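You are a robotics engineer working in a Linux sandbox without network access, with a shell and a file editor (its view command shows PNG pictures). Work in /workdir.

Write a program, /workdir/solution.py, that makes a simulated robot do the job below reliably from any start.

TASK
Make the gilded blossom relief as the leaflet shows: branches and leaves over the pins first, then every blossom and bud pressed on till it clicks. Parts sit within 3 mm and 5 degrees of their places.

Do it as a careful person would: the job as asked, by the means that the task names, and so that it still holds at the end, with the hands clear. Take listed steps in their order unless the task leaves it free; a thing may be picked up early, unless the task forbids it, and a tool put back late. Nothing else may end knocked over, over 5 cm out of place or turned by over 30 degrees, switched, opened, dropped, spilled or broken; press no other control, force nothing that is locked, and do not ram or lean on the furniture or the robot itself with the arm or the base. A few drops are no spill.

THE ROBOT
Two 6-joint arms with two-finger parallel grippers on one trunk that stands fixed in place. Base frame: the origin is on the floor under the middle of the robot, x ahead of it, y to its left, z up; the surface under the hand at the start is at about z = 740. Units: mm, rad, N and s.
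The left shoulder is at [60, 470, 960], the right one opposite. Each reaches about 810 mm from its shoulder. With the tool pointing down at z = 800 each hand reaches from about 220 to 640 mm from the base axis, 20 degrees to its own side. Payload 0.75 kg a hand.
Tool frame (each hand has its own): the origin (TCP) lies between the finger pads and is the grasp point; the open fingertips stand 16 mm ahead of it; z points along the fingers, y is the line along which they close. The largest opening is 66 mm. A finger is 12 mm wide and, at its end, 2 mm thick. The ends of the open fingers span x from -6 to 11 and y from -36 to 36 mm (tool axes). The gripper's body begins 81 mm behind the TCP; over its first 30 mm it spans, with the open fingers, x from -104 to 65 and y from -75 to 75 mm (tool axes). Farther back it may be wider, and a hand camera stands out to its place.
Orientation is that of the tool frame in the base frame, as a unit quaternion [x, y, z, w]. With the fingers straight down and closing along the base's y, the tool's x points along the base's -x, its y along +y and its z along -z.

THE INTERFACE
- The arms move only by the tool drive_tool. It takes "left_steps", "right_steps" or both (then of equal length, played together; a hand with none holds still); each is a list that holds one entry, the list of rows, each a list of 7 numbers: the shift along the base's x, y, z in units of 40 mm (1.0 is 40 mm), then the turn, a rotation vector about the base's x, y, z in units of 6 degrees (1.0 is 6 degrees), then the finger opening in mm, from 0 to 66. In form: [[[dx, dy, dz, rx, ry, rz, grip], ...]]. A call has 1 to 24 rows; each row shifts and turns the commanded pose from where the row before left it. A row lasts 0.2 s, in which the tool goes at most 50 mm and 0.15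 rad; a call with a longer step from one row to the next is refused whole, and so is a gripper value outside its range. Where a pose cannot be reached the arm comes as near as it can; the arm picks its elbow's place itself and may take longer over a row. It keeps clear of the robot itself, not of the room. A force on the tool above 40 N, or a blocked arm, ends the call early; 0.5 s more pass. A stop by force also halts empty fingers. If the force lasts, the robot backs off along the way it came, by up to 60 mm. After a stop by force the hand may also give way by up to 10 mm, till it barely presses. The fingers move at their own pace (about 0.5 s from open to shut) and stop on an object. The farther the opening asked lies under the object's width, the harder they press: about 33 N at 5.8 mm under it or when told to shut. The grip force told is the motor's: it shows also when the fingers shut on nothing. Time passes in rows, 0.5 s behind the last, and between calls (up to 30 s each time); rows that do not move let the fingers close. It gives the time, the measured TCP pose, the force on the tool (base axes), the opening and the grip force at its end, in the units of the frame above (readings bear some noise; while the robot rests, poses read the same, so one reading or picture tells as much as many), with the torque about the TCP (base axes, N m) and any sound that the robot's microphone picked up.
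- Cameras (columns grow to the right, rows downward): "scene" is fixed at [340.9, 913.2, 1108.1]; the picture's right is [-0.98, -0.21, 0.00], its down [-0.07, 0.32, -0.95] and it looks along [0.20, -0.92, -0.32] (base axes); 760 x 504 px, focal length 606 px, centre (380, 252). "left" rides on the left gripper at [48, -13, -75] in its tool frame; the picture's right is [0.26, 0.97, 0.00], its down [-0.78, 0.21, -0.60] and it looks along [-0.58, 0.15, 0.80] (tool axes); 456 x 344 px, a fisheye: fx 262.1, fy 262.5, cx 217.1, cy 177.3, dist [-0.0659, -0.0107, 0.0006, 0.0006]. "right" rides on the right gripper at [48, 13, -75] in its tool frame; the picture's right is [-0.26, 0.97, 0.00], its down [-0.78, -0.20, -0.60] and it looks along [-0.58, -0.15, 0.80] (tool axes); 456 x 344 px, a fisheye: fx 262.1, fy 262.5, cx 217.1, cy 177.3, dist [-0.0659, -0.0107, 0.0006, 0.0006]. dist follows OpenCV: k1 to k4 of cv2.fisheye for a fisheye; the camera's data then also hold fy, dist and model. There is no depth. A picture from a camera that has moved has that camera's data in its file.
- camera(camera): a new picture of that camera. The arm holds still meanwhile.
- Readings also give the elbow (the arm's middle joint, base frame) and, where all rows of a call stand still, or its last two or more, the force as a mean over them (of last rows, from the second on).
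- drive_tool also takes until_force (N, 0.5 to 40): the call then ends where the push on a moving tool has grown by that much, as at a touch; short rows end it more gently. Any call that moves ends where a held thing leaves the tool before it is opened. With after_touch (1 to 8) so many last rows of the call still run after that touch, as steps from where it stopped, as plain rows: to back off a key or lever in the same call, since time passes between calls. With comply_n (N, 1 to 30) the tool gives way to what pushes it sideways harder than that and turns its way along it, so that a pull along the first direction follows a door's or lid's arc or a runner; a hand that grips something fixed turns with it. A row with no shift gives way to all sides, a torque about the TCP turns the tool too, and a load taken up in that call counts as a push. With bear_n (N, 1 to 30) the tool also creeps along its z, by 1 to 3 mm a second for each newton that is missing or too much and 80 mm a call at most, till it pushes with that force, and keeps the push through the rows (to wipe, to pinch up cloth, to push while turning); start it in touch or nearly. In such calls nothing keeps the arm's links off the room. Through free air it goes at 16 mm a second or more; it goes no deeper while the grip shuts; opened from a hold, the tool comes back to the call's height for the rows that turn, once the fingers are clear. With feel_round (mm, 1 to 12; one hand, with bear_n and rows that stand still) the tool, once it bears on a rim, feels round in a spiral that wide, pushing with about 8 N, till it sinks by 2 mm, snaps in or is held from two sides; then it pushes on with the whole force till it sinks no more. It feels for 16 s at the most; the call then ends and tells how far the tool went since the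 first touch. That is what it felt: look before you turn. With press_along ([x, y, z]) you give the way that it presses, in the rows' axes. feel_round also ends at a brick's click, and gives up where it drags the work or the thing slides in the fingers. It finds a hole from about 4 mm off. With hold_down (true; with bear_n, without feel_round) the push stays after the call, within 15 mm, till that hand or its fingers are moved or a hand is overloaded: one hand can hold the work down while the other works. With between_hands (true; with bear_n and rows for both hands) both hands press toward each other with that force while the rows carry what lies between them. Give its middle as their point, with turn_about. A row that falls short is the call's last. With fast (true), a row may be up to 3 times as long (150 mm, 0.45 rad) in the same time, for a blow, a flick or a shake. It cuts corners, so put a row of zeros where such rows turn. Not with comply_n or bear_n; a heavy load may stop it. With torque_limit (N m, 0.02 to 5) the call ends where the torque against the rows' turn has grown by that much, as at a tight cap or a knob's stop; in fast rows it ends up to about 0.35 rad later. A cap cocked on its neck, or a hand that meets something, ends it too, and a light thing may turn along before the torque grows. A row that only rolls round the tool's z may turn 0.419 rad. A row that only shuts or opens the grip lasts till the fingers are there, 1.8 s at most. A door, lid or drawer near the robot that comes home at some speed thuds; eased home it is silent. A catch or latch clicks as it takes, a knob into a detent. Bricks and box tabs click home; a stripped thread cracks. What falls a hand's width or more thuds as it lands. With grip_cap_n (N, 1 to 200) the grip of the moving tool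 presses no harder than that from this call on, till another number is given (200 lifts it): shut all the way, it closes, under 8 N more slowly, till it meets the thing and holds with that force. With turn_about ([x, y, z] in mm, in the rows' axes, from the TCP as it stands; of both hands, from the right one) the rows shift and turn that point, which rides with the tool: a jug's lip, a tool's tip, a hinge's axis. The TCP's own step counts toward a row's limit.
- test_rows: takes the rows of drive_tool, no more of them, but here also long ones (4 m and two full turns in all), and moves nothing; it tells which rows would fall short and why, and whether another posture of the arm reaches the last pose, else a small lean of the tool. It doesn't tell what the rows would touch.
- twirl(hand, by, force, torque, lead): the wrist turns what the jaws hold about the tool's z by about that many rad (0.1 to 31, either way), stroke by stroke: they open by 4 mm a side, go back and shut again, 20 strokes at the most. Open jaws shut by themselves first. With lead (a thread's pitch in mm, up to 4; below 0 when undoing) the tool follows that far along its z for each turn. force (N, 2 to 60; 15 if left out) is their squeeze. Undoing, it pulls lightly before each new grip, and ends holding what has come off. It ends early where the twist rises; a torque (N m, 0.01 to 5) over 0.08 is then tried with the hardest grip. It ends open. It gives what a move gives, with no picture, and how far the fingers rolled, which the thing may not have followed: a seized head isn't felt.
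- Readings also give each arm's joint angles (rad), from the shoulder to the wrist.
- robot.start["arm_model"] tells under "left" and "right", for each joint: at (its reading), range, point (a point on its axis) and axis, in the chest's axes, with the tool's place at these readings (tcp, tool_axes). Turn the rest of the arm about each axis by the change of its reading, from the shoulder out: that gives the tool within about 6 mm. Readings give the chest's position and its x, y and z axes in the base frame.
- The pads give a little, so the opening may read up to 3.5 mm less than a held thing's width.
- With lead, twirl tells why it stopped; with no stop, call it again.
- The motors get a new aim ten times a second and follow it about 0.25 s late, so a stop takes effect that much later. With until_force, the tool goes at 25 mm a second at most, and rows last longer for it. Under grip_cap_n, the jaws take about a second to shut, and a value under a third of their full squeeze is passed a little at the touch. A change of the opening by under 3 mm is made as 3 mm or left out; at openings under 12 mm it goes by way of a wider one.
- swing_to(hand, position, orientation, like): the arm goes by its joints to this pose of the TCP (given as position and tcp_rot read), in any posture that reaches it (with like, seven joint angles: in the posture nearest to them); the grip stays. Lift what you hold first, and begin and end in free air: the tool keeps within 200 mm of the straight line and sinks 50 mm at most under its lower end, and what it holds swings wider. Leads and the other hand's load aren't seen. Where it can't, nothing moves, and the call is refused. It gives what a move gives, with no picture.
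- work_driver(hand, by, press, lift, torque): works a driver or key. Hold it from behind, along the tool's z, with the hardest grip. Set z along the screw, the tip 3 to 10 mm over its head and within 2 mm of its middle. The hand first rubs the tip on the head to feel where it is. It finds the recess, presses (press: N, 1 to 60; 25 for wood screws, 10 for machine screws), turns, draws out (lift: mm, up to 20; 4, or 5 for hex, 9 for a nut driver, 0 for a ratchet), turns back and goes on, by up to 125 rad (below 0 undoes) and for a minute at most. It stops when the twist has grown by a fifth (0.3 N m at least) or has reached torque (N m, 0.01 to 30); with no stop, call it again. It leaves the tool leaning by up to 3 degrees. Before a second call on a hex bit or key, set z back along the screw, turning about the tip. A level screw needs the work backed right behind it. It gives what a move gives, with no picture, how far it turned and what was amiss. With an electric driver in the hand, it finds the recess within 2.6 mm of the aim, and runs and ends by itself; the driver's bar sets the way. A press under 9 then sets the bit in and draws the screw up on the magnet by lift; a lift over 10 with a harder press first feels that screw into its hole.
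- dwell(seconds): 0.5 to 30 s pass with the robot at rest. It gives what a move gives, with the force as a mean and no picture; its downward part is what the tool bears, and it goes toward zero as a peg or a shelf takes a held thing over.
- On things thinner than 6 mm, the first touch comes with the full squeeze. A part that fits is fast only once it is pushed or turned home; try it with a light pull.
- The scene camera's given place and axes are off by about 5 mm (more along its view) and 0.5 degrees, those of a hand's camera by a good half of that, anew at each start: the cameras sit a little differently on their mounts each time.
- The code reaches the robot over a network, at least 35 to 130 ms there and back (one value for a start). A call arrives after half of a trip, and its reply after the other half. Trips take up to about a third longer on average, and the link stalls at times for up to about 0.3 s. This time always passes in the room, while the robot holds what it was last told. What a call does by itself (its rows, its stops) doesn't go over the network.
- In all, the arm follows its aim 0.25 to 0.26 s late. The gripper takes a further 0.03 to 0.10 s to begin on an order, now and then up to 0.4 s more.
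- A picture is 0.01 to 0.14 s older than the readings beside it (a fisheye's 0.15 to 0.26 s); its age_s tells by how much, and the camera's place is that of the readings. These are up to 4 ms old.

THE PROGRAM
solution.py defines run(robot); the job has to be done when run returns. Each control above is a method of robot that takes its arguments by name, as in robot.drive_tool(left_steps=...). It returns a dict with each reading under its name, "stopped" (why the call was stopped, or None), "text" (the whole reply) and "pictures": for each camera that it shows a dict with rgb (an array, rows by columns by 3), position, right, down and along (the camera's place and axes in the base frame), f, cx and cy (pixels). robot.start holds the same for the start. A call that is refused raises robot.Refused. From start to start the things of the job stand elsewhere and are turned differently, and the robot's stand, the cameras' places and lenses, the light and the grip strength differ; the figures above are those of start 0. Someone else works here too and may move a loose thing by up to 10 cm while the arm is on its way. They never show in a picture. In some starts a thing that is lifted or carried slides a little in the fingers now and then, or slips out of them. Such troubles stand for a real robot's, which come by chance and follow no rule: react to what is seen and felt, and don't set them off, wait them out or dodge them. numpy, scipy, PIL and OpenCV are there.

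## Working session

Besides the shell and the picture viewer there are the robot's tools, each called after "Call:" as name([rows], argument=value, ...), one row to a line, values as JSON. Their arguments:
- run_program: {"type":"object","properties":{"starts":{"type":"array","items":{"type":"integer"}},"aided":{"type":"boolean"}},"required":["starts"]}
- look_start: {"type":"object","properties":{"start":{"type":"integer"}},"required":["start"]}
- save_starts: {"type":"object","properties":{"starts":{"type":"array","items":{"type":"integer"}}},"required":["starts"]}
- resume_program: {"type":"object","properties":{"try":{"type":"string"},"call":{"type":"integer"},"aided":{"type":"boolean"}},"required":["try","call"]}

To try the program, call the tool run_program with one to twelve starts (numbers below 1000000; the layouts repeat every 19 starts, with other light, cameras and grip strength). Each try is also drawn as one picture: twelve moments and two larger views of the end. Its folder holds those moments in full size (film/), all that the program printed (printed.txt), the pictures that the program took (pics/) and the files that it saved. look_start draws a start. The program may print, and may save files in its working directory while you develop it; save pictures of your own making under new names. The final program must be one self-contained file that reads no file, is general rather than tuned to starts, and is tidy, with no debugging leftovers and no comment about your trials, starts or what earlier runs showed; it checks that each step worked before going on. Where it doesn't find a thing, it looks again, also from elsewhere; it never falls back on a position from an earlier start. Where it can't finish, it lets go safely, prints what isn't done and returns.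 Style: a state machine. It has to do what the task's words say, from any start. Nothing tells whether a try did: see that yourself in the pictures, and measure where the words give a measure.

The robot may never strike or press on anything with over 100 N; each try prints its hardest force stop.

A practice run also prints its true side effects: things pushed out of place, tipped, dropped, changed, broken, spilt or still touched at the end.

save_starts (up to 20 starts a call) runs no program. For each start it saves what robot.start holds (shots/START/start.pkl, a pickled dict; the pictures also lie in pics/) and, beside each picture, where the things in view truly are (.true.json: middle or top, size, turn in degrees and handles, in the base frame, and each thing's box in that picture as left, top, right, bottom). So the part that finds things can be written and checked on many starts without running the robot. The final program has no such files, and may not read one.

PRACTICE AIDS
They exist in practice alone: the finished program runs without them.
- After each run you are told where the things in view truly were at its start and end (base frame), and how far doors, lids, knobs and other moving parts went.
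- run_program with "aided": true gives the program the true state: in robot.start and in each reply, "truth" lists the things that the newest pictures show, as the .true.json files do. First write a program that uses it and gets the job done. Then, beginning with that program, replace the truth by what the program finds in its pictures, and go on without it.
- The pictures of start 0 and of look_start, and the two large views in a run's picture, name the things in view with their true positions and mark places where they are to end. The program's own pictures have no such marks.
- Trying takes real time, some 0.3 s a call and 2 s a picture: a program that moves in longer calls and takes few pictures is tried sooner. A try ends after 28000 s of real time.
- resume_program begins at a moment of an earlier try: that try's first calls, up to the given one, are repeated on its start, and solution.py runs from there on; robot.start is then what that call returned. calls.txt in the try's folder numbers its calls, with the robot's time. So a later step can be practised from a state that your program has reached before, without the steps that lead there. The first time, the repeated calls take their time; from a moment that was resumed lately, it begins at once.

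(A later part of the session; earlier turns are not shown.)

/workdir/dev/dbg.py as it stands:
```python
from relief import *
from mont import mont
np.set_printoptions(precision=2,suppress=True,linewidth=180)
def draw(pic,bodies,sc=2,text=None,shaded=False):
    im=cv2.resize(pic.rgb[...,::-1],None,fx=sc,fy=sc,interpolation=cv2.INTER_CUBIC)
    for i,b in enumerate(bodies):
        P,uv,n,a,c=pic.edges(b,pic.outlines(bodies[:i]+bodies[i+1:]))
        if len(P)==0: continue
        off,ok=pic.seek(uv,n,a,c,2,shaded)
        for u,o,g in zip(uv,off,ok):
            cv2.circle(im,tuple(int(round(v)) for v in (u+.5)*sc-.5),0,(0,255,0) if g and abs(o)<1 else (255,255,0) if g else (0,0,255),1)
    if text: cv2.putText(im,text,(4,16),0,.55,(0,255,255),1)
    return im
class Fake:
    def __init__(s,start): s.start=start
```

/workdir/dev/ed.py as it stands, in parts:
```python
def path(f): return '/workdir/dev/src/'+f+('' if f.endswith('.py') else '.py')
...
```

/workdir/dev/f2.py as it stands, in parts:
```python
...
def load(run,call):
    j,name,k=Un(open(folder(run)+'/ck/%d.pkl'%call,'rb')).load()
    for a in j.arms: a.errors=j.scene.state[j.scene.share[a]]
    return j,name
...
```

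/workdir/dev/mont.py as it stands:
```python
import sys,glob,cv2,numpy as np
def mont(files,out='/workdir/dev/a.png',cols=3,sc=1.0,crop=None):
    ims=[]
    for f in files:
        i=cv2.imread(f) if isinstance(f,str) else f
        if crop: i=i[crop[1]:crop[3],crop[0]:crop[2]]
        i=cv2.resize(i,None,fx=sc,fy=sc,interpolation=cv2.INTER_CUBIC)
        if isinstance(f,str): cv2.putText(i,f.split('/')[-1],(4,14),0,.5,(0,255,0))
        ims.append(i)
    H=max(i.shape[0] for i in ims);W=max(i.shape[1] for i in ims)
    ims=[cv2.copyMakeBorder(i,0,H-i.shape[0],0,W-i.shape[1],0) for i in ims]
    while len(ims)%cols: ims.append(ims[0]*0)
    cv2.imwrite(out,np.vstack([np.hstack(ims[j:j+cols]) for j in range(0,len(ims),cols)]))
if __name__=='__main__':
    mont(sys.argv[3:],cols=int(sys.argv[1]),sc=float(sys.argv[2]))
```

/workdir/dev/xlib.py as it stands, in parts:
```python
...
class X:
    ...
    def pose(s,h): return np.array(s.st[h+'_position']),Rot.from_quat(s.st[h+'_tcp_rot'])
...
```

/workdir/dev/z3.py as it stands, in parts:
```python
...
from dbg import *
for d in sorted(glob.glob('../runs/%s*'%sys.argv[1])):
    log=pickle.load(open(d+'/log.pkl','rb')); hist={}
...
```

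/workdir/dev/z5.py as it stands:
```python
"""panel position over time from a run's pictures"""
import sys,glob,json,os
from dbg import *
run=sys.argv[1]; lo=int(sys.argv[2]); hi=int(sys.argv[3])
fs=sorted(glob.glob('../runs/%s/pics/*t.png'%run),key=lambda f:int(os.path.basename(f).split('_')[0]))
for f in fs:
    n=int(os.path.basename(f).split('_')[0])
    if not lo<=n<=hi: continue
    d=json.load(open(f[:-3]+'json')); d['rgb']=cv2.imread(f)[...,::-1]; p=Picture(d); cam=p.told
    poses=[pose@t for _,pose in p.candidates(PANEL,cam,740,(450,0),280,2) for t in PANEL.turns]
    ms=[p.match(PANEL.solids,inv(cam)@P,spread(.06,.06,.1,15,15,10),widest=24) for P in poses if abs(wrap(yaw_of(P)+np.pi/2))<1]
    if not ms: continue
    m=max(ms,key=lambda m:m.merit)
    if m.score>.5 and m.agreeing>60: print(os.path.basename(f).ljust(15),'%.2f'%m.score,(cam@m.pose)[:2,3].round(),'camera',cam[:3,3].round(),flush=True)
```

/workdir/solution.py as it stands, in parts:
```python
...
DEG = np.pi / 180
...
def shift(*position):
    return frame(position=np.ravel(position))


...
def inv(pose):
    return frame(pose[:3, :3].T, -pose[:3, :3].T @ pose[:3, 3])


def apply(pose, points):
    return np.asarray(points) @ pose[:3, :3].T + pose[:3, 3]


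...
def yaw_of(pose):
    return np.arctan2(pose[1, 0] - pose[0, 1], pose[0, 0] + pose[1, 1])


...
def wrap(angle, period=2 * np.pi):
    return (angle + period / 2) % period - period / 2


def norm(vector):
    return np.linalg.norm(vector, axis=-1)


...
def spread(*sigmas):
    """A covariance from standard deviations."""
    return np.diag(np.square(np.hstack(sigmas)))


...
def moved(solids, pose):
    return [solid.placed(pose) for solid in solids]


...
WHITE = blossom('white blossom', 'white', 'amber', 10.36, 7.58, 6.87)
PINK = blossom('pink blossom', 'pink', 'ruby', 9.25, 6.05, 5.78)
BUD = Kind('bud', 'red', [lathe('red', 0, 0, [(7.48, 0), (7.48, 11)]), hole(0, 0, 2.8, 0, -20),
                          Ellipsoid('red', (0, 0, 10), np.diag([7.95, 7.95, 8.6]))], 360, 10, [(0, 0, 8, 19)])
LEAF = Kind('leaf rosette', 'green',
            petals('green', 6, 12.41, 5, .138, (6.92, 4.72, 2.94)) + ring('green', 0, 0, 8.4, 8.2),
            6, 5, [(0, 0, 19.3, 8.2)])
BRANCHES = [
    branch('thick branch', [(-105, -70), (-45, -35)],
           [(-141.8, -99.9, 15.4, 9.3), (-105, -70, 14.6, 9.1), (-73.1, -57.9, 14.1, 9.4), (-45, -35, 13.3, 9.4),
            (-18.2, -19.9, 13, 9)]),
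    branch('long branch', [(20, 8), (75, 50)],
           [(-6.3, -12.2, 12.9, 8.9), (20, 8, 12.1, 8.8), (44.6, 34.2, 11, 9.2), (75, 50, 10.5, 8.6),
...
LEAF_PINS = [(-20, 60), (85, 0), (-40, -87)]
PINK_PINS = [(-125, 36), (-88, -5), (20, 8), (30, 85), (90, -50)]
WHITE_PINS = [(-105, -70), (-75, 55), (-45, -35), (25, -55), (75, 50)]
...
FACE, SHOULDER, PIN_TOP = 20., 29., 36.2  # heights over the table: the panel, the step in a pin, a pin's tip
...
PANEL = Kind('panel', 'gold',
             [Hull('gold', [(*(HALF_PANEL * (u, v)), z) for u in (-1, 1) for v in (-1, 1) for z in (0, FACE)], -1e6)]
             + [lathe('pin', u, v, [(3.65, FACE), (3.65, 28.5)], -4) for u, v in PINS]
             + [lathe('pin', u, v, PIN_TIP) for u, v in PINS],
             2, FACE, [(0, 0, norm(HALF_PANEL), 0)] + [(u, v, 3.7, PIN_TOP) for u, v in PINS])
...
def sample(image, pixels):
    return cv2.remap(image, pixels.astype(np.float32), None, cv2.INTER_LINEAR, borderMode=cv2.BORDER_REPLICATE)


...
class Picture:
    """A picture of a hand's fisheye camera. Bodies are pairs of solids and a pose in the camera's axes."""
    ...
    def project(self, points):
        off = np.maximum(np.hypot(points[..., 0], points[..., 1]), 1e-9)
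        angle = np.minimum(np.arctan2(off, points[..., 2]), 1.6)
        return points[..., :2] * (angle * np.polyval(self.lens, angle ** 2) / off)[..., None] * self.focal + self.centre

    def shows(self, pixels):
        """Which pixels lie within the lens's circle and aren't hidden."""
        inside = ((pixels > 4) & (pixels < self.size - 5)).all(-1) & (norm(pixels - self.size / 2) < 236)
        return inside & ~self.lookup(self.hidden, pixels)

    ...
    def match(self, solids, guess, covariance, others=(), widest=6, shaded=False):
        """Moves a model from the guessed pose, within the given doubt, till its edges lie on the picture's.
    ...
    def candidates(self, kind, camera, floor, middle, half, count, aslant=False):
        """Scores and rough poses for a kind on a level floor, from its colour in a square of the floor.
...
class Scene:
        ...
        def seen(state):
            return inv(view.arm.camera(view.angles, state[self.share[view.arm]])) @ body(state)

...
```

Call:
run_program(starts=[436,437,438,439,440,441,442,443,444,445,446,447])

```text
start 436: the program ran to its end; ended at 1359 s after 1170 calls; force stops 0; side effects: none; picture: runs/065_start436/film.png
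truly, at the start (base frame, mm): gilded panel middle [486.0, 1.0, 758.0], turned -87.0 degrees; thick branch middle [412.0, 289.0, 744.0], turned -144.0 degrees; long branch middle [604.0, 288.0, 744.0], turned -132.0 degrees; forked branch middle [376.0, 452.0, 744.0], turned -114.0 degrees; bent branch middle [565.0, 342.0, 744.0], turned -114.0 degrees; leaf rosette middle [708.0, 175.0, 744.0], turned -115.0 degrees; leaf rosette middle [695.0, 292.0, 744.0], turned -58.0 degrees; leaf rosette middle [701.0, 391.0, 744.0], turned -79.0 degrees; white blossom middle [331.0, -71.0, 747.0], turned -75.0 degrees; white blossom middle [516.0, -256.0, 747.0], turned -68.0 degrees; white blossom middle [630.0, -292.0, 747.0], turned -35.0 degrees; white blossom middle [343.0, -418.0, 747.0], turned -4.0 degrees; white blossom middle [638.0, -207.0, 747.0], turned 20.0 degrees; pink blossom middle [453.0, -284.0, 747.0], turned 92.0 degrees; pink blossom middle [401.0, -260.0, 747.0], turned 90.0 degrees; pink blossom middle [647.0, -128.0, 747.0], turned 110.0 degrees
truly, at the end (base frame, mm): gilded panel middle [485.0, 1.0, 758.0], turned -89.0 degrees; thick branch middle [423.0, 81.0, 764.0], turned -89.0 degrees; long branch middle [524.0, -61.0, 764.0], turned -89.0 degrees; forked branch middle [509.0, 79.0, 764.0], turned -89.0 degrees; bent branch middle [444.0, -60.0, 764.0], turned -89.0 degrees; leaf rosette middle [486.0, -84.0, 764.0], turned -149.0 degrees; leaf rosette middle [544.0, 22.0, 764.0], turned -89.0 degrees; leaf rosette middle [397.0, 39.0, 764.0], turned 151.0 degrees; white blossom middle [450.0, 45.0, 776.0], turned -17.0 degrees; white blossom middle [537.0, -73.0, 776.0], turned -17.0 degrees; white blossom middle [414.0, 105.0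, 776.0], turned 57.0 degrees; white blossom middle [431.0, -25.0, 776.0], turned 55.0 degrees; white blossom middle [539.0, 77.0, 776.0], turned 56.0 degrees; pink blossom middle [479.0, 89.0, 776.0], turned 55.0 degrees; pink blossom middle [493.0, -19.0, 776.0], turned -162.0 degrees; pink blossom middle [519.0, 127.0, 776.0], turned 128.0 degrees
The relief is made.

start 437: the program ran to its end; ended at 1801 s after 1505 calls; force stops 2, the hardest at 49 N; side effects: none; picture: runs/065_start437/film.png
truly, at the start (base frame, mm): gilded panel middle [536.0, -75.0, 758.0], turned -91.0 degrees; thick branch middle [387.0, 198.0, 744.0], turned -126.0 degrees; long branch middle [606.0, 191.0, 744.0], turned -132.0 degrees; forked branch middle [356.0, 370.0, 744.0], turned -98.0 degrees; bent branch middle [528.0, 211.0, 744.0], turned -83.0 degrees; leaf rosette middle [620.0, 125.0, 744.0], turned -111.0 degrees; leaf rosette middle [696.0, 197.0, 744.0], turned -66.0 degrees; leaf rosette middle [710.0, 306.0, 744.0], turned 0.0 degrees; white blossom middle [366.0, -298.0, 747.0], turned -85.0 degrees; white blossom middle [505.0, -373.0, 747.0], turned -57.0 degrees; white blossom middle [579.0, -425.0, 747.0], turned -44.0 degrees; white blossom middle [502.0, -548.0, 747.0], turned -11.0 degrees; white blossom middle [736.0, -284.0, 747.0], turned 12.0 degrees; pink blossom middle [442.0, -322.0, 747.0], turned 53.0 degrees; pink blossom middle [395.0, -411.0, 747.0], turned 94.0 degrees; pink blossom middle [614.0, -294.0, 747.0], turned 122.0 degrees
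truly, at the end (base frame, mm): gilded panel middle [532.0, -73.0, 758.0], turned -92.0 degrees; thick branch middle [475.0, 10.0, 764.0], turned -92.0 degrees; long branch middle [568.0, -137.0, 764.0], turned -92.0 degrees; forked branch middle [560.0, 4.0, 764.0], turned -92.0 degrees; bent branch middle [487.0, -132.0, 764.0], turned -92.0 degrees; leaf rosette middle [592.0, -55.0, 764.0], turned -152.0 degrees; leaf rosette middle [528.0, -158.0, 764.0], turned -151.0 degrees; leaf rosette middle [446.0, -30.0, 764.0], turned -92.0 degrees; white blossom middle [476.0, -96.0, 776.0], turned -20.0 degrees; white blossom middle [499.0, -27.0, 776.0], turned 52.0 degrees; white blossom middle [466.0, 35.0, 776.0], turned 53.0 degrees; white blossom middle [579.0, -150.0, 776.0], turned 123.0 degrees; white blossom middle [590.0, 0.0, 776.0], turned 51.0 degrees; pink blossom middle [479.0, -161.0, 776.0], turned 123.0 degrees; pink blossom middle [539.0, -93.0, 776.0], turned 52.0 degrees; pink blossom middle [530.0, 15.0, 776.0], turned 124.0 degrees
The relief is made.

start 438: the program ran to its end; ended at 1568 s after 1255 calls; force stops 0; side effects: none; picture: runs/065_start438/film.png
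truly, at the start (base frame, mm): gilded panel middle [514.0, 31.0, 758.0], turned -76.0 degrees; thick branch middle [413.0, 306.0, 744.0], turned -114.0 degrees; long branch middle [595.0, 317.0, 744.0], turned -124.0 degrees; forked branch middle [472.0, 494.0, 744.0], turned -48.0 degrees; bent branch middle [517.0, 322.0, 744.0], turned -93.0 degrees; leaf rosette middle [701.0, 186.0, 744.0], turned -89.0 degrees; leaf rosette middle [639.0, 240.0, 744.0], turned -98.0 degrees; leaf rosette middle [715.0, 268.0, 744.0], turned -63.0 degrees; white blossom middle [396.0, -201.0, 747.0], turned -76.0 degrees; white blossom middle [519.0, -263.0, 747.0], turned -46.0 degrees; white blossom middle [456.0, -198.0, 747.0], turned -67.0 degrees; white blossom middle [326.0, -405.0, 747.0], turned 39.0 degrees; white blossom middle [682.0, -204.0, 747.0], turned 34.0 degrees; pink blossom middle [460.0, -307.0, 747.0], turned 60.0 degrees; pink blossom middle [530.0, -355.0, 747.0], turned 98.0 degrees; pink blossom middle [575.0, -175.0, 747.0], turned 114.0 degrees
truly, at the end (base frame, mm): gilded panel middle [507.0, 26.0, 758.0], turned -84.0 degrees; thick branch middle [437.0, 100.0, 764.0], turned -84.0 degrees; long branch middle [552.0, -32.0, 764.0], turned -84.0 degrees; forked branch middle [523.0, 106.0, 764.0], turned -84.0 degrees; bent branch middle [471.0, -39.0, 764.0], turned -84.0 degrees; leaf rosette middle [516.0, -58.0, 764.0], turned -144.0 degrees; leaf rosette middle [564.0, 52.0, 764.0], turned -143.0 degrees; leaf rosette middle [415.0, 56.0, 764.0], turned 156.0 degrees; white blossom middle [565.0, -43.0, 776.0], turned -12.0 degrees; white blossom middle [425.0, 123.0, 776.0], turned 61.0 degrees; white blossom middle [455.0, -5.0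, 776.0], turned -12.0 degrees; white blossom middle [467.0, 67.0, 776.0], turned 132.0 degrees; white blossom middle [553.0, 107.0, 776.0], turned 60.0 degrees; pink blossom middle [467.0, -69.0, 776.0], turned 132.0 degrees; pink blossom middle [595.0, 6.0, 776.0], turned 132.0 degrees; pink blossom middle [528.0, 154.0, 776.0], turned 132.0 degrees
The relief is made.

start 439: the program ran to its end; ended at 1368 s after 1158 calls; force stops 0; side effects: none; picture: runs/065_start439/film.png
truly, at the start (base frame, mm): gilded panel middle [550.0, 16.0, 758.0], turned -92.0 degrees; thick branch middle [382.0, 278.0, 744.0], turned -149.0 degrees; long branch middle [622.0, 291.0, 744.0], turned -122.0 degrees; forked branch middle [441.0, 474.0, 744.0], turned -100.0 degrees; bent branch middle [510.0, 308.0, 744.0], turned -85.0 degrees; leaf rosette middle [696.0, 215.0, 744.0], turned -89.0 degrees; leaf rosette middle [686.0, 289.0, 744.0], turned -63.0 degrees; leaf rosette middle [680.0, 388.0, 744.0], turned -32.0 degrees; white blossom middle [355.0, -162.0, 747.0], turned -67.0 degrees; white blossom middle [447.0, -190.0, 747.0], turned -29.0 degrees; white blossom middle [502.0, -255.0, 747.0], turned -4.0 degrees; white blossom middle [428.0, -422.0, 747.0], turned -25.0 degrees; white blossom middle [642.0, -221.0, 747.0], turned 20.0 degrees; pink blossom middle [440.0, -249.0, 747.0], turned 65.0 degrees; pink blossom middle [564.0, -309.0, 747.0], turned 107.0 degrees; pink blossom middle [576.0, -219.0, 747.0], turned 109.0 degrees
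truly, at the end (base frame, mm): gilded panel middle [544.0, 2.0, 758.0], turned -91.0 degrees; thick branch middle [485.0, 83.0, 764.0], turned -91.0 degrees; long branch middle [581.0, -62.0, 764.0], turned -91.0 degrees; forked branch middle [571.0, 79.0, 764.0], turned -91.0 degrees; bent branch middle [501.0, -58.0, 764.0], turned -91.0 degrees; leaf rosette middle [542.0, -83.0, 764.0], turned -151.0 degrees; leaf rosette middle [457.0, 43.0, 764.0], turned -150.0 degrees; leaf rosette middle [604.0, 21.0, 764.0], turned -91.0 degrees; white blossom middle [593.0, -74.0, 776.0], turned 53.0 degrees; white blossom middle [476.0, 108.0, 776.0], turned 53.0 degrees; white blossom middle [601.0, 76.0, 776.0], turned 53.0 degrees; pink blossom middle [541.0, 90.0, 776.0], turned 124.0 degrees; red bud middle [458.0, 43.0, 778.0], turned -69.0 degrees; red bud middle [605.0, 21.0, 778.0], turned -9.0 degrees
The relief is made.

start 440: the program ran to its end; ended at 1637 s after 1282 calls; force stops 0; side effects: none; picture: runs/065_start440/film.png
truly, at the start (base frame, mm): gilded panel middle [549.0, 2.0, 758.0], turned -90.0 degrees; thick branch middle [470.0, 272.0, 744.0], turned -101.0 degrees; long branch middle [631.0, 319.0, 744.0], turned -113.0 degrees; forked branch middle [503.0, 479.0, 744.0], turned -71.0 degrees; bent branch middle [404.0, 299.0, 744.0], turned -102.0 degrees; leaf rosette middle [634.0, 207.0, 744.0], turned -76.0 degrees; leaf rosette middle [729.0, 231.0, 744.0], turned -71.0 degrees; leaf rosette middle [674.0, 308.0, 744.0], turned -75.0 degrees; white blossom middle [341.0, -80.0, 747.0], turned -120.0 degrees; white blossom middle [532.0, -265.0, 747.0], turned -63.0 degrees; white blossom middle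 [687.0, -340.0, 747.0], turned -60.0 degrees; white blossom middle [396.0, -397.0, 747.0], turned -32.0 degrees; white blossom middle [644.0, -228.0, 747.0], turned 36.0 degrees; pink blossom middle [372.0, -168.0, 747.0], turned 45.0 degrees; pink blossom middle [580.0, -326.0, 747.0], turned 83.0 degrees; pink blossom middle [582.0, -206.0, 747.0], turned 122.0 degrees
truly, at the end (base frame, mm): gilded panel middle [544.0, -1.0, 758.0], turned -93.0 degrees; thick branch middle [487.0, 83.0, 764.0], turned -93.0 degrees; long branch middle [579.0, -65.0, 764.0], turned -93.0 degrees; forked branch middle [573.0, 76.0, 764.0], turned -93.0 degrees; bent branch middle [498.0, -59.0, 764.0], turned -93.0 degrees; leaf rosette middle [458.0, 44.0, 764.0], turned 147.0 degrees; leaf rosette middle [539.0, -85.0, 764.0], turned -152.0 degrees; leaf rosette middle [604.0, 16.0, 764.0], turned -153.0 degrees; white blossom middle [511.0, 46.0, 776.0], turned -92.0 degrees; white blossom middle [488.0, -23.0, 776.0], turned -20.0 degrees; white blossom middle [602.0, 71.0, 776.0], turned -18.0 degrees; white blossom middle [590.0, -78.0, 776.0], turned 52.0 degrees; white blossom middle [479.0, 108.0, 776.0], turned 125.0 degrees; pink blossom middle [627.0, -35.0, 776.0], turned 52.0 degrees; pink blossom middle [543.0, 88.0, 776.0], turned 124.0 degrees; pink blossom middle [586.0, 122.0, 776.0], turned -165.0 degrees
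The relief is made.

start 441: the program ran to its end; ended at 1524 s after 1221 calls; force stops 0; side effects: none; picture: runs/065_start441/film.png
truly, at the start (base frame, mm): gilded panel middle [496.0, 16.0, 758.0], turned -96.0 degrees; thick branch middle [407.0, 276.0, 744.0], turned -118.0 degrees; long branch middle [623.0, 295.0, 744.0], turned -136.0 degrees; forked branch middle [408.0, 445.0, 744.0], turned -94.0 degrees; bent branch middle [582.0, 341.0, 744.0], turned -101.0 degrees; leaf rosette middle [660.0, 167.0, 744.0], turned -67.0 degrees; leaf rosette middle [675.0, 239.0, 744.0], turned -73.0 degrees; leaf rosette middle [709.0, 382.0, 744.0], turned -25.0 degrees; white blossom middle [449.0, -183.0, 747.0], turned -91.0 degrees; white blossom middle [512.0, -266.0, 747.0], turned -64.0 degrees; white blossom middle [656.0, -364.0, 747.0], turned -33.0 degrees; white blossom middle [329.0, -276.0, 747.0], turned 10.0 degrees; white blossom middle [574.0, -262.0, 747.0], turned 33.0 degrees; pink blossom middle [449.0, -246.0, 747.0], turned 36.0 degrees; pink blossom middle [562.0, -341.0, 747.0], turned 79.0 degrees; pink blossom middle [647.0, -185.0, 747.0], turned 128.0 degrees
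truly, at the end (base frame, mm): gilded panel middle [495.0, 2.0, 758.0], turned -93.0 degrees; thick branch middle [438.0, 85.0, 764.0], turned -93.0 degrees; long branch middle [530.0, -63.0, 764.0], turned -93.0 degrees; forked branch middle [524.0, 78.0, 764.0], turned -93.0 degrees; bent branch middle [449.0, -56.0, 764.0], turned -93.0 degrees; leaf rosette middle [490.0, -83.0, 764.0], turned -152.0 degrees; leaf rosette middle [409.0, 46.0, 764.0], turned 147.0 degrees; leaf rosette middle [555.0, 19.0, 764.0], turned -93.0 degrees; white blossom middle [541.0, -76.0, 776.0], turned -21.0 degrees; white blossom middle [462.0, 49.0, 776.0], turned 52.0 degrees; white blossom middle [554.0, 74.0, 776.0], turned -20.0 degrees; white blossom middle [439.0, -20.0, 776.0], turned 51.0 degrees; white blossom middle [430.0, 110.0, 776.0], turned 51.0 degrees; pink blossom middle [502.0, -18.0, 776.0], turned 123.0 degrees; pink blossom middle [494.0, 90.0, 776.0], turned 123.0 degrees; pink blossom middle [537.0, 125.0, 776.0], turned -164.0 degrees
The relief is made.

start 442: the program ran to its end; ended at 1474 s after 1198 calls; force stops 0; side effects: none; picture: runs/065_start442/film.png
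truly, at the start (base frame, mm): gilded panel middle [496.0, 37.0, 758.0], turned -83.0 degrees; thick branch middle [438.0, 298.0, 744.0], turned -114.0 degrees; long branch middle [595.0, 317.0, 744.0], turned -124.0 degrees; forked branch middle [489.0, 496.0, 744.0], turned -77.0 degrees; bent branch middle [527.0, 316.0, 744.0], turned -98.0 degrees; leaf rosette middle [669.0, 215.0, 744.0], turned -109.0 degrees; leaf rosette middle [664.0, 294.0, 744.0], turned -79.0 degrees; leaf rosette middle [724.0, 319.0, 744.0], turned -68.0 degrees; white blossom middle [319.0, -79.0, 747.0], turned -103.0 degrees; white blossom middle [511.0, -262.0, 747.0], turned -49.0 degrees; white blossom middle [711.0, -226.0, 747.0], turned -56.0 degrees; white blossom middle [320.0, -296.0, 747.0], turned -24.0 degrees; white blossom middle [649.0, -183.0, 747.0], turned 34.0 degrees; pink blossom middle [416.0, -191.0, 747.0], turned 72.0 degrees; pink blossom middle [515.0, -375.0, 747.0], turned 117.0 degrees; pink blossom middle [569.0, -198.0, 747.0], turned 123.0 degrees
truly, at the end (base frame, mm): gilded panel middle [554.0, 13.0, 758.0], turned -85.0 degrees; thick branch middle [486.0, 88.0, 764.0], turned -85.0 degrees; long branch middle [597.0, -46.0, 764.0], turned -85.0 degrees; forked branch middle [572.0, 93.0, 764.0], turned -85.0 degrees; bent branch middle [517.0, -51.0, 764.0], turned -85.0 degrees; leaf rosette middle [463.0, 45.0, 764.0], turned 155.0 degrees; leaf rosette middle [611.0, 38.0, 764.0], turned -85.0 degrees; leaf rosette middle [561.0, -72.0, 764.0], turned 95.0 degrees; white blossom middle [515.0, 55.0, 776.0], turned 60.0 degrees; white blossom middle [602.0, 93.0, 776.0], turned 59.0 degrees; white blossom middle [610.0, -57.0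, 776.0], turned 59.0 degrees; white blossom middle [474.0, 112.0, 776.0], turned 132.0 degrees; pink blossom middle [563.0, -6.0, 776.0], turned 131.0 degrees; pink blossom middle [541.0, 100.0, 776.0], turned 130.0 degrees; pink blossom middle [641.0, -9.0, 776.0], turned 131.0 degrees; pink blossom middle [578.0, 141.0, 776.0], turned -157.0 degrees
The relief is made.

start 443: the program ran to its end; ended at 1720 s after 1394 calls; force stops 0; side effects: none; picture: runs/065_start443/film.png
truly, at the start (base frame, mm): gilded panel middle [524.0, 9.0, 758.0], turned -92.0 degrees; thick branch middle [341.0, 263.0, 744.0], turned -97.0 degrees; long branch middle [600.0, 310.0, 744.0], turned -143.0 degrees; forked branch middle [516.0, 468.0, 744.0], turned -90.0 degrees; bent branch middle [533.0, 282.0, 744.0], turned -84.0 degrees; leaf rosette middle [663.0, 229.0, 744.0], turned -99.0 degrees; leaf rosette middle [690.0, 295.0, 744.0], turned -65.0 degrees; leaf rosette middle [671.0, 430.0, 744.0], turned -62.0 degrees; white blossom middle [419.0, -208.0, 747.0], turned -72.0 degrees; white blossom middle [514.0, -257.0, 747.0], turned -47.0 degrees; white blossom middle [641.0, -273.0, 747.0], turned -23.0 degrees; white blossom middle [521.0, -455.0, 747.0], turned 18.0 degrees; white blossom middle [689.0, -196.0, 747.0], turned 41.0 degrees; pink blossom middle [434.0, -289.0, 747.0], turned 40.0 degrees; pink blossom middle [444.0, -358.0, 747.0], turned 94.0 degrees; pink blossom middle [570.0, -195.0, 747.0], turned 144.0 degrees
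truly, at the end (base frame, mm): gilded panel middle [517.0, 1.0, 758.0], turned -95.0 degrees; thick branch middle [463.0, 86.0, 764.0], turned -95.0 degrees; long branch middle [550.0, -65.0, 764.0], turned -95.0 degrees; forked branch middle [548.0, 77.0, 764.0], turned -95.0 degrees; bent branch middle [470.0, -56.0, 764.0], turned -95.0 degrees; leaf rosette middle [578.0, 16.0, 764.0], turned -95.0 degrees; leaf rosette middle [509.0, -83.0, 764.0], turned -154.0 degrees; leaf rosette middle [432.0, 48.0, 764.0], turned -34.0 degrees; white blossom middle [561.0, -78.0, 776.0], turned -23.0 degrees; white blossom middle [460.0, -20.0, 776.0], turned -23.0 degrees; white blossom middle [455.0, 111.0, 776.0], turned 50.0 degrees; white blossom middle [485.0, 49.0, 776.0], turned 122.0 degrees; white blossom middle [578.0, 72.0, 776.0], turned 48.0 degrees; pink blossom middle [599.0, -35.0, 776.0], turned 49.0 degrees; pink blossom middle [460.0, -85.0, 776.0], turned -167.0 degrees; pink blossom middle [519.0, 89.0, 776.0], turned 121.0 degrees
The relief is made.

start 444: the program ran to its end; ended at 1755 s after 1478 calls; force stops 0; side effects: none; picture: runs/065_start444/film.png
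truly, at the start (base frame, mm): gilded panel middle [495.0, 49.0, 758.0], turned -89.0 degrees; thick branch middle [436.0, 299.0, 744.0], turned -121.0 degrees; long branch middle [595.0, 317.0, 744.0], turned -124.0 degrees; forked branch middle [385.0, 481.0, 744.0], turned -89.0 degrees; bent branch middle [524.0, 327.0, 744.0], turned -112.0 degrees; leaf rosette middle [677.0, 100.0, 744.0], turned -59.0 degrees; leaf rosette middle [662.0, 250.0, 744.0], turned -88.0 degrees; leaf rosette middle [695.0, 389.0, 744.0], turned -69.0 degrees; white blossom middle [409.0, -205.0, 747.0], turned -92.0 degrees; white blossom middle [519.0, -253.0, 747.0], turned -42.0 degrees; white blossom middle [703.0, -312.0, 747.0], turned -50.0 degrees; white blossom middle [430.0, -340.0, 747.0], turned 8.0 degrees; white blossom middle [650.0, -221.0, 747.0], turned 48.0 degrees; pink blossom middle [369.0, -262.0, 747.0], turned 100.0 degrees; pink blossom middle [488.0, -348.0, 747.0], turned 107.0 degrees; pink blossom middle [510.0, -141.0, 747.0], turned 132.0 degrees
truly, at the end (base frame, mm): gilded panel middle [492.0, 42.0, 758.0], turned -81.0 degrees; thick branch middle [419.0, 112.0, 764.0], turned -81.0 degrees; long branch middle [539.0, -14.0, 764.0], turned -81.0 degrees; forked branch middle [505.0, 123.0, 764.0], turned -81.0 degrees; bent branch middle [459.0, -24.0, 764.0], turned -81.0 degrees; leaf rosette middle [504.0, -42.0, 764.0], turned -142.0 degrees; leaf rosette middle [399.0, 68.0, 764.0], turned -20.0 degrees; leaf rosette middle [547.0, 71.0, 764.0], turned -140.0 degrees; white blossom middle [553.0, -24.0, 776.0], turned -9.0 degrees; white blossom middle [450.0, 81.0, 776.0], turned 63.0 degrees; white blossom middle [534.0, 125.0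, 776.0], turned -10.0 degrees; white blossom middle [441.0, 9.0, 776.0], turned 63.0 degrees; white blossom middle [406.0, 135.0, 776.0], turned 135.0 degrees; pink blossom middle [456.0, -54.0, 776.0], turned -153.0 degrees; pink blossom middle [580.0, 26.0, 776.0], turned 136.0 degrees; pink blossom middle [502.0, 24.0, 776.0], turned -153.0 degrees
The relief is made.

start 445: the program ran to its end; ended at 1456 s after 1163 calls; force stops 0; side effects: none; picture: runs/065_start445/film.png
truly, at the start (base frame, mm): gilded panel middle [491.0, 0.0, 758.0], turned -93.0 degrees; thick branch middle [329.0, 292.0, 744.0], turned -143.0 degrees; long branch middle [610.0, 270.0, 744.0], turned -144.0 degrees; forked branch middle [469.0, 462.0, 744.0], turned -82.0 degrees; bent branch middle [476.0, 279.0, 744.0], turned -108.0 degrees; leaf rosette middle [676.0, 185.0, 744.0], turned -78.0 degrees; leaf rosette middle [707.0, 294.0, 744.0], turned -87.0 degrees; leaf rosette middle [644.0, 376.0, 744.0], turned -64.0 degrees; white blossom middle [318.0, -85.0, 747.0], turned -74.0 degrees; white blossom middle [512.0, -266.0, 747.0], turned -48.0 degrees; white blossom middle [683.0, -340.0, 747.0], turned -23.0 degrees; white blossom middle [311.0, -294.0, 747.0], turned 13.0 degrees; white blossom middle [652.0, -134.0, 747.0], turned 8.0 degrees; pink blossom middle [449.0, -255.0, 747.0], turned 94.0 degrees; pink blossom middle [460.0, -356.0, 747.0], turned 73.0 degrees; pink blossom middle [612.0, -205.0, 747.0], turned 105.0 degrees
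truly, at the end (base frame, mm): gilded panel middle [491.0, -12.0, 758.0], turned -89.0 degrees; thick branch middle [429.0, 68.0, 764.0], turned -89.0 degrees; long branch middle [530.0, -74.0, 764.0], turned -89.0 degrees; forked branch middle [515.0, 66.0, 764.0], turned -89.0 degrees; bent branch middle [449.0, -72.0, 764.0], turned -89.0 degrees; leaf rosette middle [492.0, -97.0, 764.0], turned -149.0 degrees; leaf rosette middle [550.0, 9.0, 764.0], turned -89.0 degrees; leaf rosette middle [403.0, 27.0, 764.0], turned 150.0 degrees; white blossom middle [456.0, 33.0, 776.0], turned -16.0 degrees; white blossom middle [542.0, -86.0, 776.0], turned 55.0 degrees; white blossom middle [420.0, 92.0, 776.0], turned 57.0 degrees; white blossom middle [436.0, -37.0, 776.0], turned 55.0 degrees; white blossom middle [545.0, 64.0, 776.0], turned -89.0 degrees; pink blossom middle [442.0, -103.0, 776.0], turned -162.0 degrees; pink blossom middle [499.0, -32.0, 776.0], turned 126.0 degrees; pink blossom middle [525.0, 114.0, 776.0], turned 127.0 degrees
The relief is made.

start 446: the program ran to its end; ended at 2047 s after 1655 calls; force stops 0; side effects: none; picture: runs/065_start446/film.png
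truly, at the start (base frame, mm): gilded panel middle [494.0, 41.0, 758.0], turned -95.0 degrees; thick branch middle [314.0, 287.0, 744.0], turned -86.0 degrees; long branch middle [641.0, 328.0, 744.0], turned -108.0 degrees; forked branch middle [444.0, 441.0, 744.0], turned -90.0 degrees; bent branch middle [478.0, 300.0, 744.0], turned -103.0 degrees; leaf rosette middle [678.0, 176.0, 744.0], turned -80.0 degrees; leaf rosette middle [696.0, 241.0, 744.0], turned -37.0 degrees; leaf rosette middle [728.0, 326.0, 744.0], turned -71.0 degrees; white blossom middle [325.0, -106.0, 747.0], turned -75.0 degrees; white blossom middle [425.0, -167.0, 747.0], turned -39.0 degrees; white blossom middle [629.0, -312.0, 747.0], turned -54.0 degrees; white blossom middle [466.0, -403.0, 747.0], turned 6.0 degrees; white blossom middle [655.0, -150.0, 747.0], turned 25.0 degrees; pink blossom middle [459.0, -293.0, 747.0], turned 103.0 degrees; pink blossom middle [551.0, -256.0, 747.0], turned 94.0 degrees; pink blossom middle [575.0, -172.0, 747.0], turned 127.0 degrees
truly, at the end (base frame, mm): gilded panel middle [489.0, 43.0, 758.0], turned -92.0 degrees; thick branch middle [432.0, 126.0, 764.0], turned -92.0 degrees; long branch middle [525.0, -21.0, 764.0], turned -92.0 degrees; forked branch middle [518.0, 119.0, 764.0], turned -92.0 degrees; bent branch middle [444.0, -15.0, 764.0], turned -92.0 degrees; leaf rosette middle [549.0, 60.0, 764.0], turned -33.0 degrees; leaf rosette middle [485.0, -42.0, 764.0], turned 147.0 degrees; leaf rosette middle [403.0, 86.0, 764.0], turned -32.0 degrees; white blossom middle [456.0, 90.0, 776.0], turned -20.0 degrees; white blossom middle [433.0, 21.0, 776.0], turned -21.0 degrees; white blossom middle [424.0, 151.0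, 776.0], turned 53.0 degrees; white blossom middle [536.0, -34.0, 776.0], turned 123.0 degrees; white blossom middle [547.0, 116.0, 776.0], turned 123.0 degrees; pink blossom middle [435.0, -45.0, 776.0], turned -165.0 degrees; pink blossom middle [530.0, 167.0, 776.0], turned 123.0 degrees; pink blossom middle [488.0, 131.0, 776.0], turned 124.0 degrees
The relief is made.

start 447: the program ran to its end; ended at 1476 s after 1226 calls; force stops 0; side effects: none; picture: runs/065_start447/film.png
truly, at the start (base frame, mm): gilded panel middle [506.0, 25.0, 758.0], turned -103.0 degrees; thick branch middle [322.0, 292.0, 744.0], turned -107.0 degrees; long branch middle [621.0, 318.0, 744.0], turned -140.0 degrees; forked branch middle [579.0, 472.0, 744.0], turned -72.0 degrees; bent branch middle [559.0, 303.0, 744.0], turned -110.0 degrees; leaf rosette middle [712.0, 207.0, 744.0], turned -106.0 degrees; leaf rosette middle [734.0, 280.0, 744.0], turned -56.0 degrees; leaf rosette middle [776.0, 375.0, 744.0], turned -4.0 degrees; white blossom middle [406.0, -192.0, 747.0], turned -88.0 degrees; white blossom middle [517.0, -263.0, 747.0], turned -56.0 degrees; white blossom middle [574.0, -338.0, 747.0], turned -47.0 degrees; white blossom middle [429.0, -422.0, 747.0], turned 0.0 degrees; white blossom middle [662.0, -243.0, 747.0], turned 24.0 degrees; pink blossom middle [456.0, -268.0, 747.0], turned 89.0 degrees; pink blossom middle [635.0, -350.0, 747.0], turned 118.0 degrees; pink blossom middle [587.0, -192.0, 747.0], turned 110.0 degrees
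truly, at the end (base frame, mm): gilded panel middle [504.0, 21.0, 758.0], turned -95.0 degrees; thick branch middle [451.0, 107.0, 764.0], turned -95.0 degrees; long branch middle [537.0, -45.0, 764.0], turned -95.0 degrees; forked branch middle [537.0, 96.0, 764.0], turned -95.0 degrees; bent branch middle [456.0, -35.0, 764.0], turned -95.0 degrees; leaf rosette middle [565.0, 35.0, 764.0], turned -35.0 degrees; leaf rosette middle [421.0, 69.0, 764.0], turned 85.0 degrees; leaf rosette middle [496.0, -63.0, 764.0], turned -95.0 degrees; white blossom middle [474.0, 69.0, 776.0], turned -22.0 degrees; white blossom middle [447.0, 1.0, 776.0], turned -23.0 degrees; white blossom middle [444.0, 132.0, 776.0], turned 49.0 degrees; white blossom middle [547.0, -58.0, 776.0], turned 121.0 degrees; white blossom middle [566.0, 91.0, 776.0], turned 48.0 degrees; pink blossom middle [510.0, 1.0, 776.0], turned -168.0 degrees; pink blossom middle [551.0, 142.0, 776.0], turned -168.0 degrees; pink blossom middle [507.0, 109.0, 776.0], turned 120.0 degrees
The relief is made.
```

```bash
cd /workdir; cmp solution.py runs/065_start447/solution.py && echo same; cd dev; cat > z6.py <<'E'
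"""rectified view of the panel at the end of each run, with every place measured in the last pictures"""
import sys,glob,json,os
from dbg import *
places=[(k,*k.middle,FACE) for k in BRANCHES]+[(LEAF,u,v,FACE) for u,v in LEAF_PINS]+[(BUD,u,v,29.) for u,v in LEAF_PINS]+[(PINK,u,v,29.) for u,v in PINK_PINS]+[(WHITE,u,v,29.) for u,v in WHITE_PINS]
solids=[moved(k.solids,shift(u,v,z)) for k,u,v,z in places]
tiles=[]
for run in sorted(glob.glob('../runs/%s*'%sys.argv[1])):
    fs=sorted(glob.glob(run+'/pics/*t.png'),key=lambda f:int(os.path.basename(f).split('_')[0]))[-7:]
    best=None; seen={}
    for f in fs:
        d=json.load(open(f[:-3]+'json')); d['rgb']=cv2.imread(f)[...,::-1]; p=Picture(d); cam=p.told
        br=sum(solids[:4],[])
        poses=[pose@t for _,pose in p.candidates(PANEL,cam,740,(500,0),280,2) for t in PANEL.turns]
        ms=[p.match(PANEL.solids[:1]+sum(solids,[]),inv(cam)@P,spread(.06,.06,.1,15,15,10),widest=24) for P in poses if abs(wrap(yaw_of(P)+np.pi/2))<1]
        if not ms: continue
        m=max(ms,key=lambda m:m.merit)
        if m.score<.5: continue
        m=p.match(PANEL.solids[:1]+sum(solids,[]),m.pose,spread(.02,.02,.02,5,5,5),widest=6)
        g=np.stack(np.meshgrid(np.arange(-165,165,.8),np.arange(120,-120,-.8)),-1); px=p.project(apply(m.pose,np.dstack([g,np.full(g.shape[:2],30.)])))
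        cover=p.shows(px).mean()
        if best is None or m.agreeing*cover**4>best[0]: best=m.agreeing*cover**4,sample(p.rgb,px),f
        for i,(k,u,v,z) in enumerate(places):
            seat=m.pose@shift(u,v,z); others=[(PANEL.solids[:1]+sum(solids[:i]+solids[i+1:],[]),m.pose)]
            q=p.match(k.solids,seat,spread(.03,.03,1e-3 if k is BUD else .08,1.5,1.5,2),others)
            if q.score>.55 and q.agreeing>20 and q.merit>seen.get(i,(0,))[0]:
                e=inv(seat)@q.pose; seen[i]=q.merit,norm(e[:2,3]),abs(e[2,3]),abs(yaw_of(e))/DEG
    a=np.array(list(seen.values()))
    print(run[-3:],'seen',len(seen),'of 20; worst xy %.1f z %.1f turn %.1f'%tuple(a[:,1:].max(0)),'unseen',[places[i][0].name+str(places[i][1:3]) for i in range(20) if i not in seen],flush=True)
    t=best[1][...,::-1].copy(); cv2.putText(t,run[-3:],(4,18),0,.6,(0,255,0),2); tiles.append(t)
cv2.imwrite('a.png',np.vstack([np.hstack(tiles[i:i+4]) for i in range(0,len(tiles),4)]))
E
python3 z6.py 065; python3 z5.py 065_start442 60 260; grep -v -E "drive_tool$|camera$" ../runs/065_start437/calls.txt | head
```

```text
same
436 seen 20 of 20; worst xy 1.2 z 1.3 turn 2.0 unseen []
437 seen 20 of 20; worst xy 1.6 z 2.0 turn 1.1 unseen []
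438 seen 20 of 20; worst xy 1.5 z 1.4 turn 1.5 unseen []
439 seen 20 of 20; worst xy 1.2 z 1.7 turn 1.1 unseen []
440 seen 19 of 20; worst xy 1.1 z 1.2 turn 2.6 unseen ['pink blossom(90, -50)']
441 seen 20 of 20; worst xy 1.4 z 1.5 turn 0.7 unseen []
442 seen 20 of 20; worst xy 1.0 z 1.8 turn 0.8 unseen []
443 seen 20 of 20; worst xy 1.5 z 2.1 turn 1.6 unseen []
444 seen 20 of 20; worst xy 1.6 z 1.5 turn 0.9 unseen []
445 seen 20 of 20; worst xy 1.8 z 1.5 turn 2.2 unseen []
446 seen 20 of 20; worst xy 2.1 z 1.7 turn 1.8 unseen []
447 seen 20 of 20; worst xy 2.0 z 1.2 turn 0.9 unseen []
065_left.png    0.76 [483.  41.] camera [ 299.  143. 1027.]
124_right.png   0.60 [543.  20.] camera [ 435. -202.  900.]
152_left.png    0.79 [555.  22.] camera [407.  67. 904.]
184_left.png    0.93 [557.  21.] camera [470.  64. 886.]
204_left.png    0.96 [447. -19.] camera [389.  46. 970.]
209_right.png   0.84 [454. -26.] camera [ 398. -116.  910.]
227_right.png   0.93 [351. -36.] camera [323. -72. 982.]
```

View /workdir/dev/a.png

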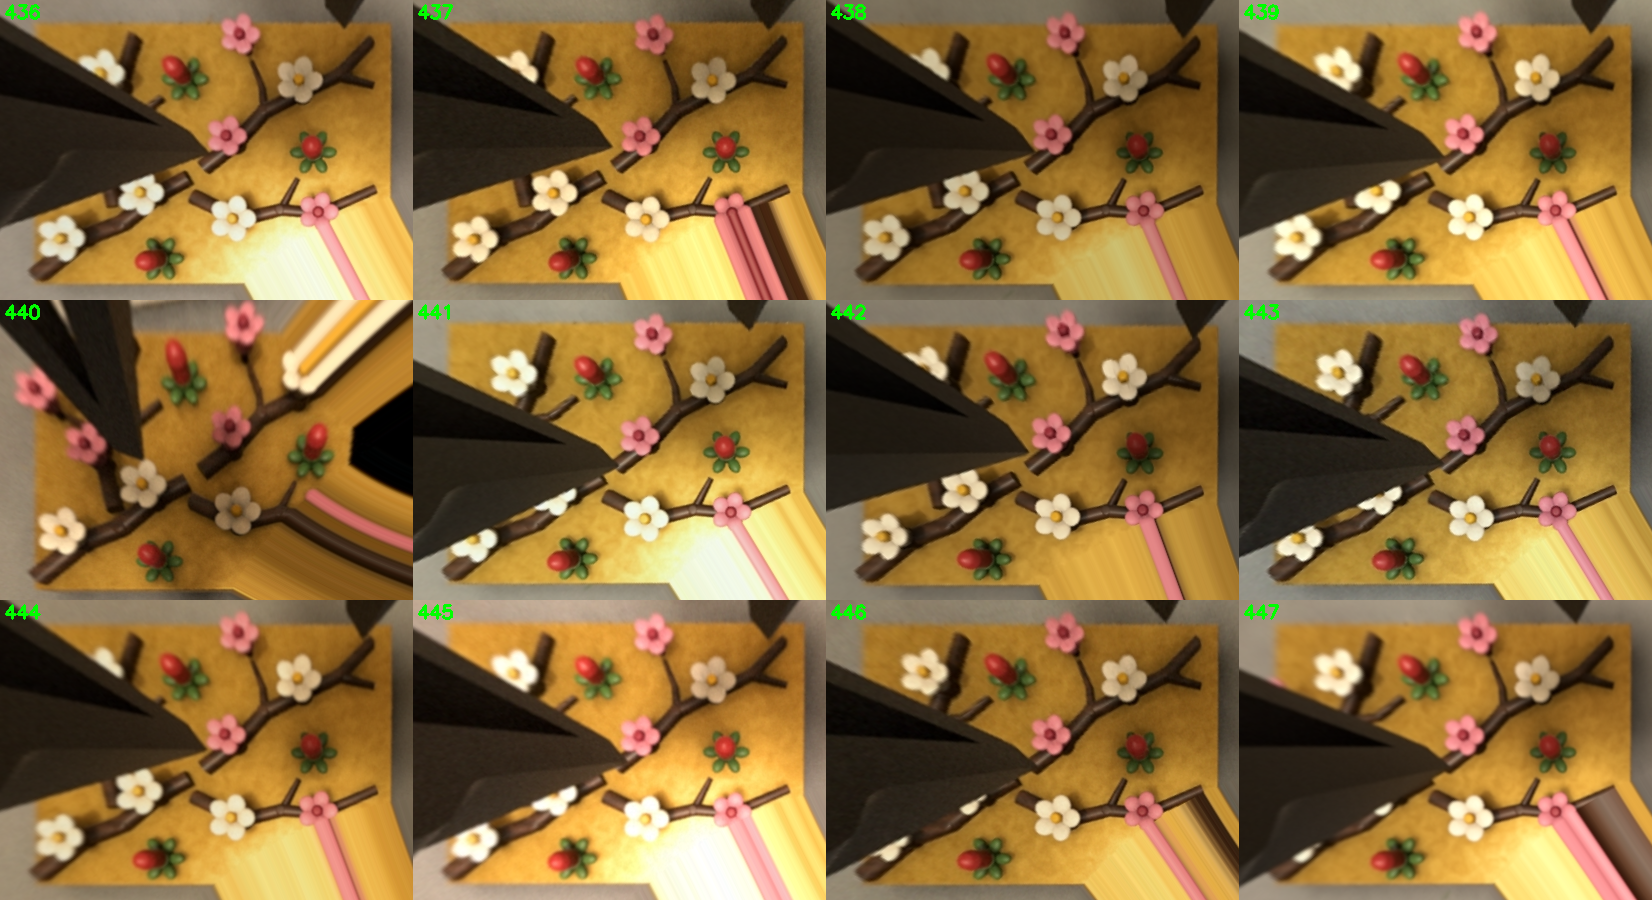

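```bash
cd /workdir/dev; cat $(ls ../runs/065_start437/pics/*.json | head -1); echo; cat > z7.py <<'E'
import sys,glob,json,os
for run in sorted(glob.glob('../runs/%s*'%sys.argv[1])):
    fs=sorted(glob.glob(run+'/pics/*t.json'),key=lambda f:int(os.path.basename(f).split('_')[0]))
    hi=[]
    for k,f in enumerate(fs):
        d=json.load(open(f))
        if k>17 and d['position'][2]>1000: hi.append('%s%s:%.0f'%(os.path.basename(f).split('_')[0],os.path.basename(f).split('_')[1][0],d['position'][2]))
    print(run[-3:],len(fs),' '.join(hi))
E
python3 z7.py 065; ls ../runs/065_start437 ../runs/065_start437/film; cat ../runs/065_start437/printed.txt
```

```text
{"position": [299.6, 43.9, 1071.1], "right": [-0.2505, 0.968, 0.0166], "down": [0.7831, 0.1926, 0.5913], "along": [0.5691, 0.1612, -0.8062], "f": 262.1, "cx": 217.1, "cy": 177.3, "fy": 262.5, "dist": [-0.0659, -0.0107, 0.0006, 0.0006], "model": "fisheye", "age_s": 0.191}
436 190 
437 231 1203r:1016 1351r:1020 1385r:1017
438 196 
439 187 
440 207 183l:1016 222l:1025 260l:1008 300l:1011
441 195 511l:1016
442 196 
443 221 452l:1012
444 233 1213r:1011 1248r:1013
445 195 
446 268 612l:1076 641l:1081 667l:1078 698l:1075
447 195 
../runs/065_start437:
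calls.txt
film
film.png
pics
printed.txt
solution.py

../runs/065_start437/film:
00_0s.png
01_48s.png
02_116s.png
03_189s.png
04_298s.png
05_454s.png
06_628s.png
07_815s.png
08_1005s.png
09_1238s.png
10_1530s.png
11_1801s.png
The relief is made.
```

```bash
cd /workdir/dev; cat > m2.py <<'E'
import sys,glob,os,cv2,numpy as np
run,lo,hi=sys.argv[1],int(sys.argv[2]),int(sys.argv[3]); cols=int(sys.argv[4]) if len(sys.argv)>4 else 8; out=sys.argv[5] if len(sys.argv)>5 else 'a.png'
fs=[f for f in sorted(glob.glob('../runs/%s/pics/*t.png'%run),key=lambda f:int(os.path.basename(f).split('_')[0])) if lo<=int(os.path.basename(f).split('_')[0])<=hi]
w=1760//cols; h=w*344//456; T=[]
for f in fs:
    t=cv2.resize(cv2.imread(f),(w,h),interpolation=cv2.INTER_AREA); cv2.putText(t,os.path.basename(f)[:-4],(2,12),0,.42,(0,255,0),1); T.append(t)
T+=[T[0]*0]*(-len(T)%cols)
cv2.imwrite(out,np.vstack([np.hstack(T[i:i+cols]) for i in range(0,len(T),cols)])); print(len(fs))
E
python3 m2.py 065_start437 1090 1480 8 a.png; python3 m2.py 065_start444 1130 1400 8 b.png
```

```text
54
35
```

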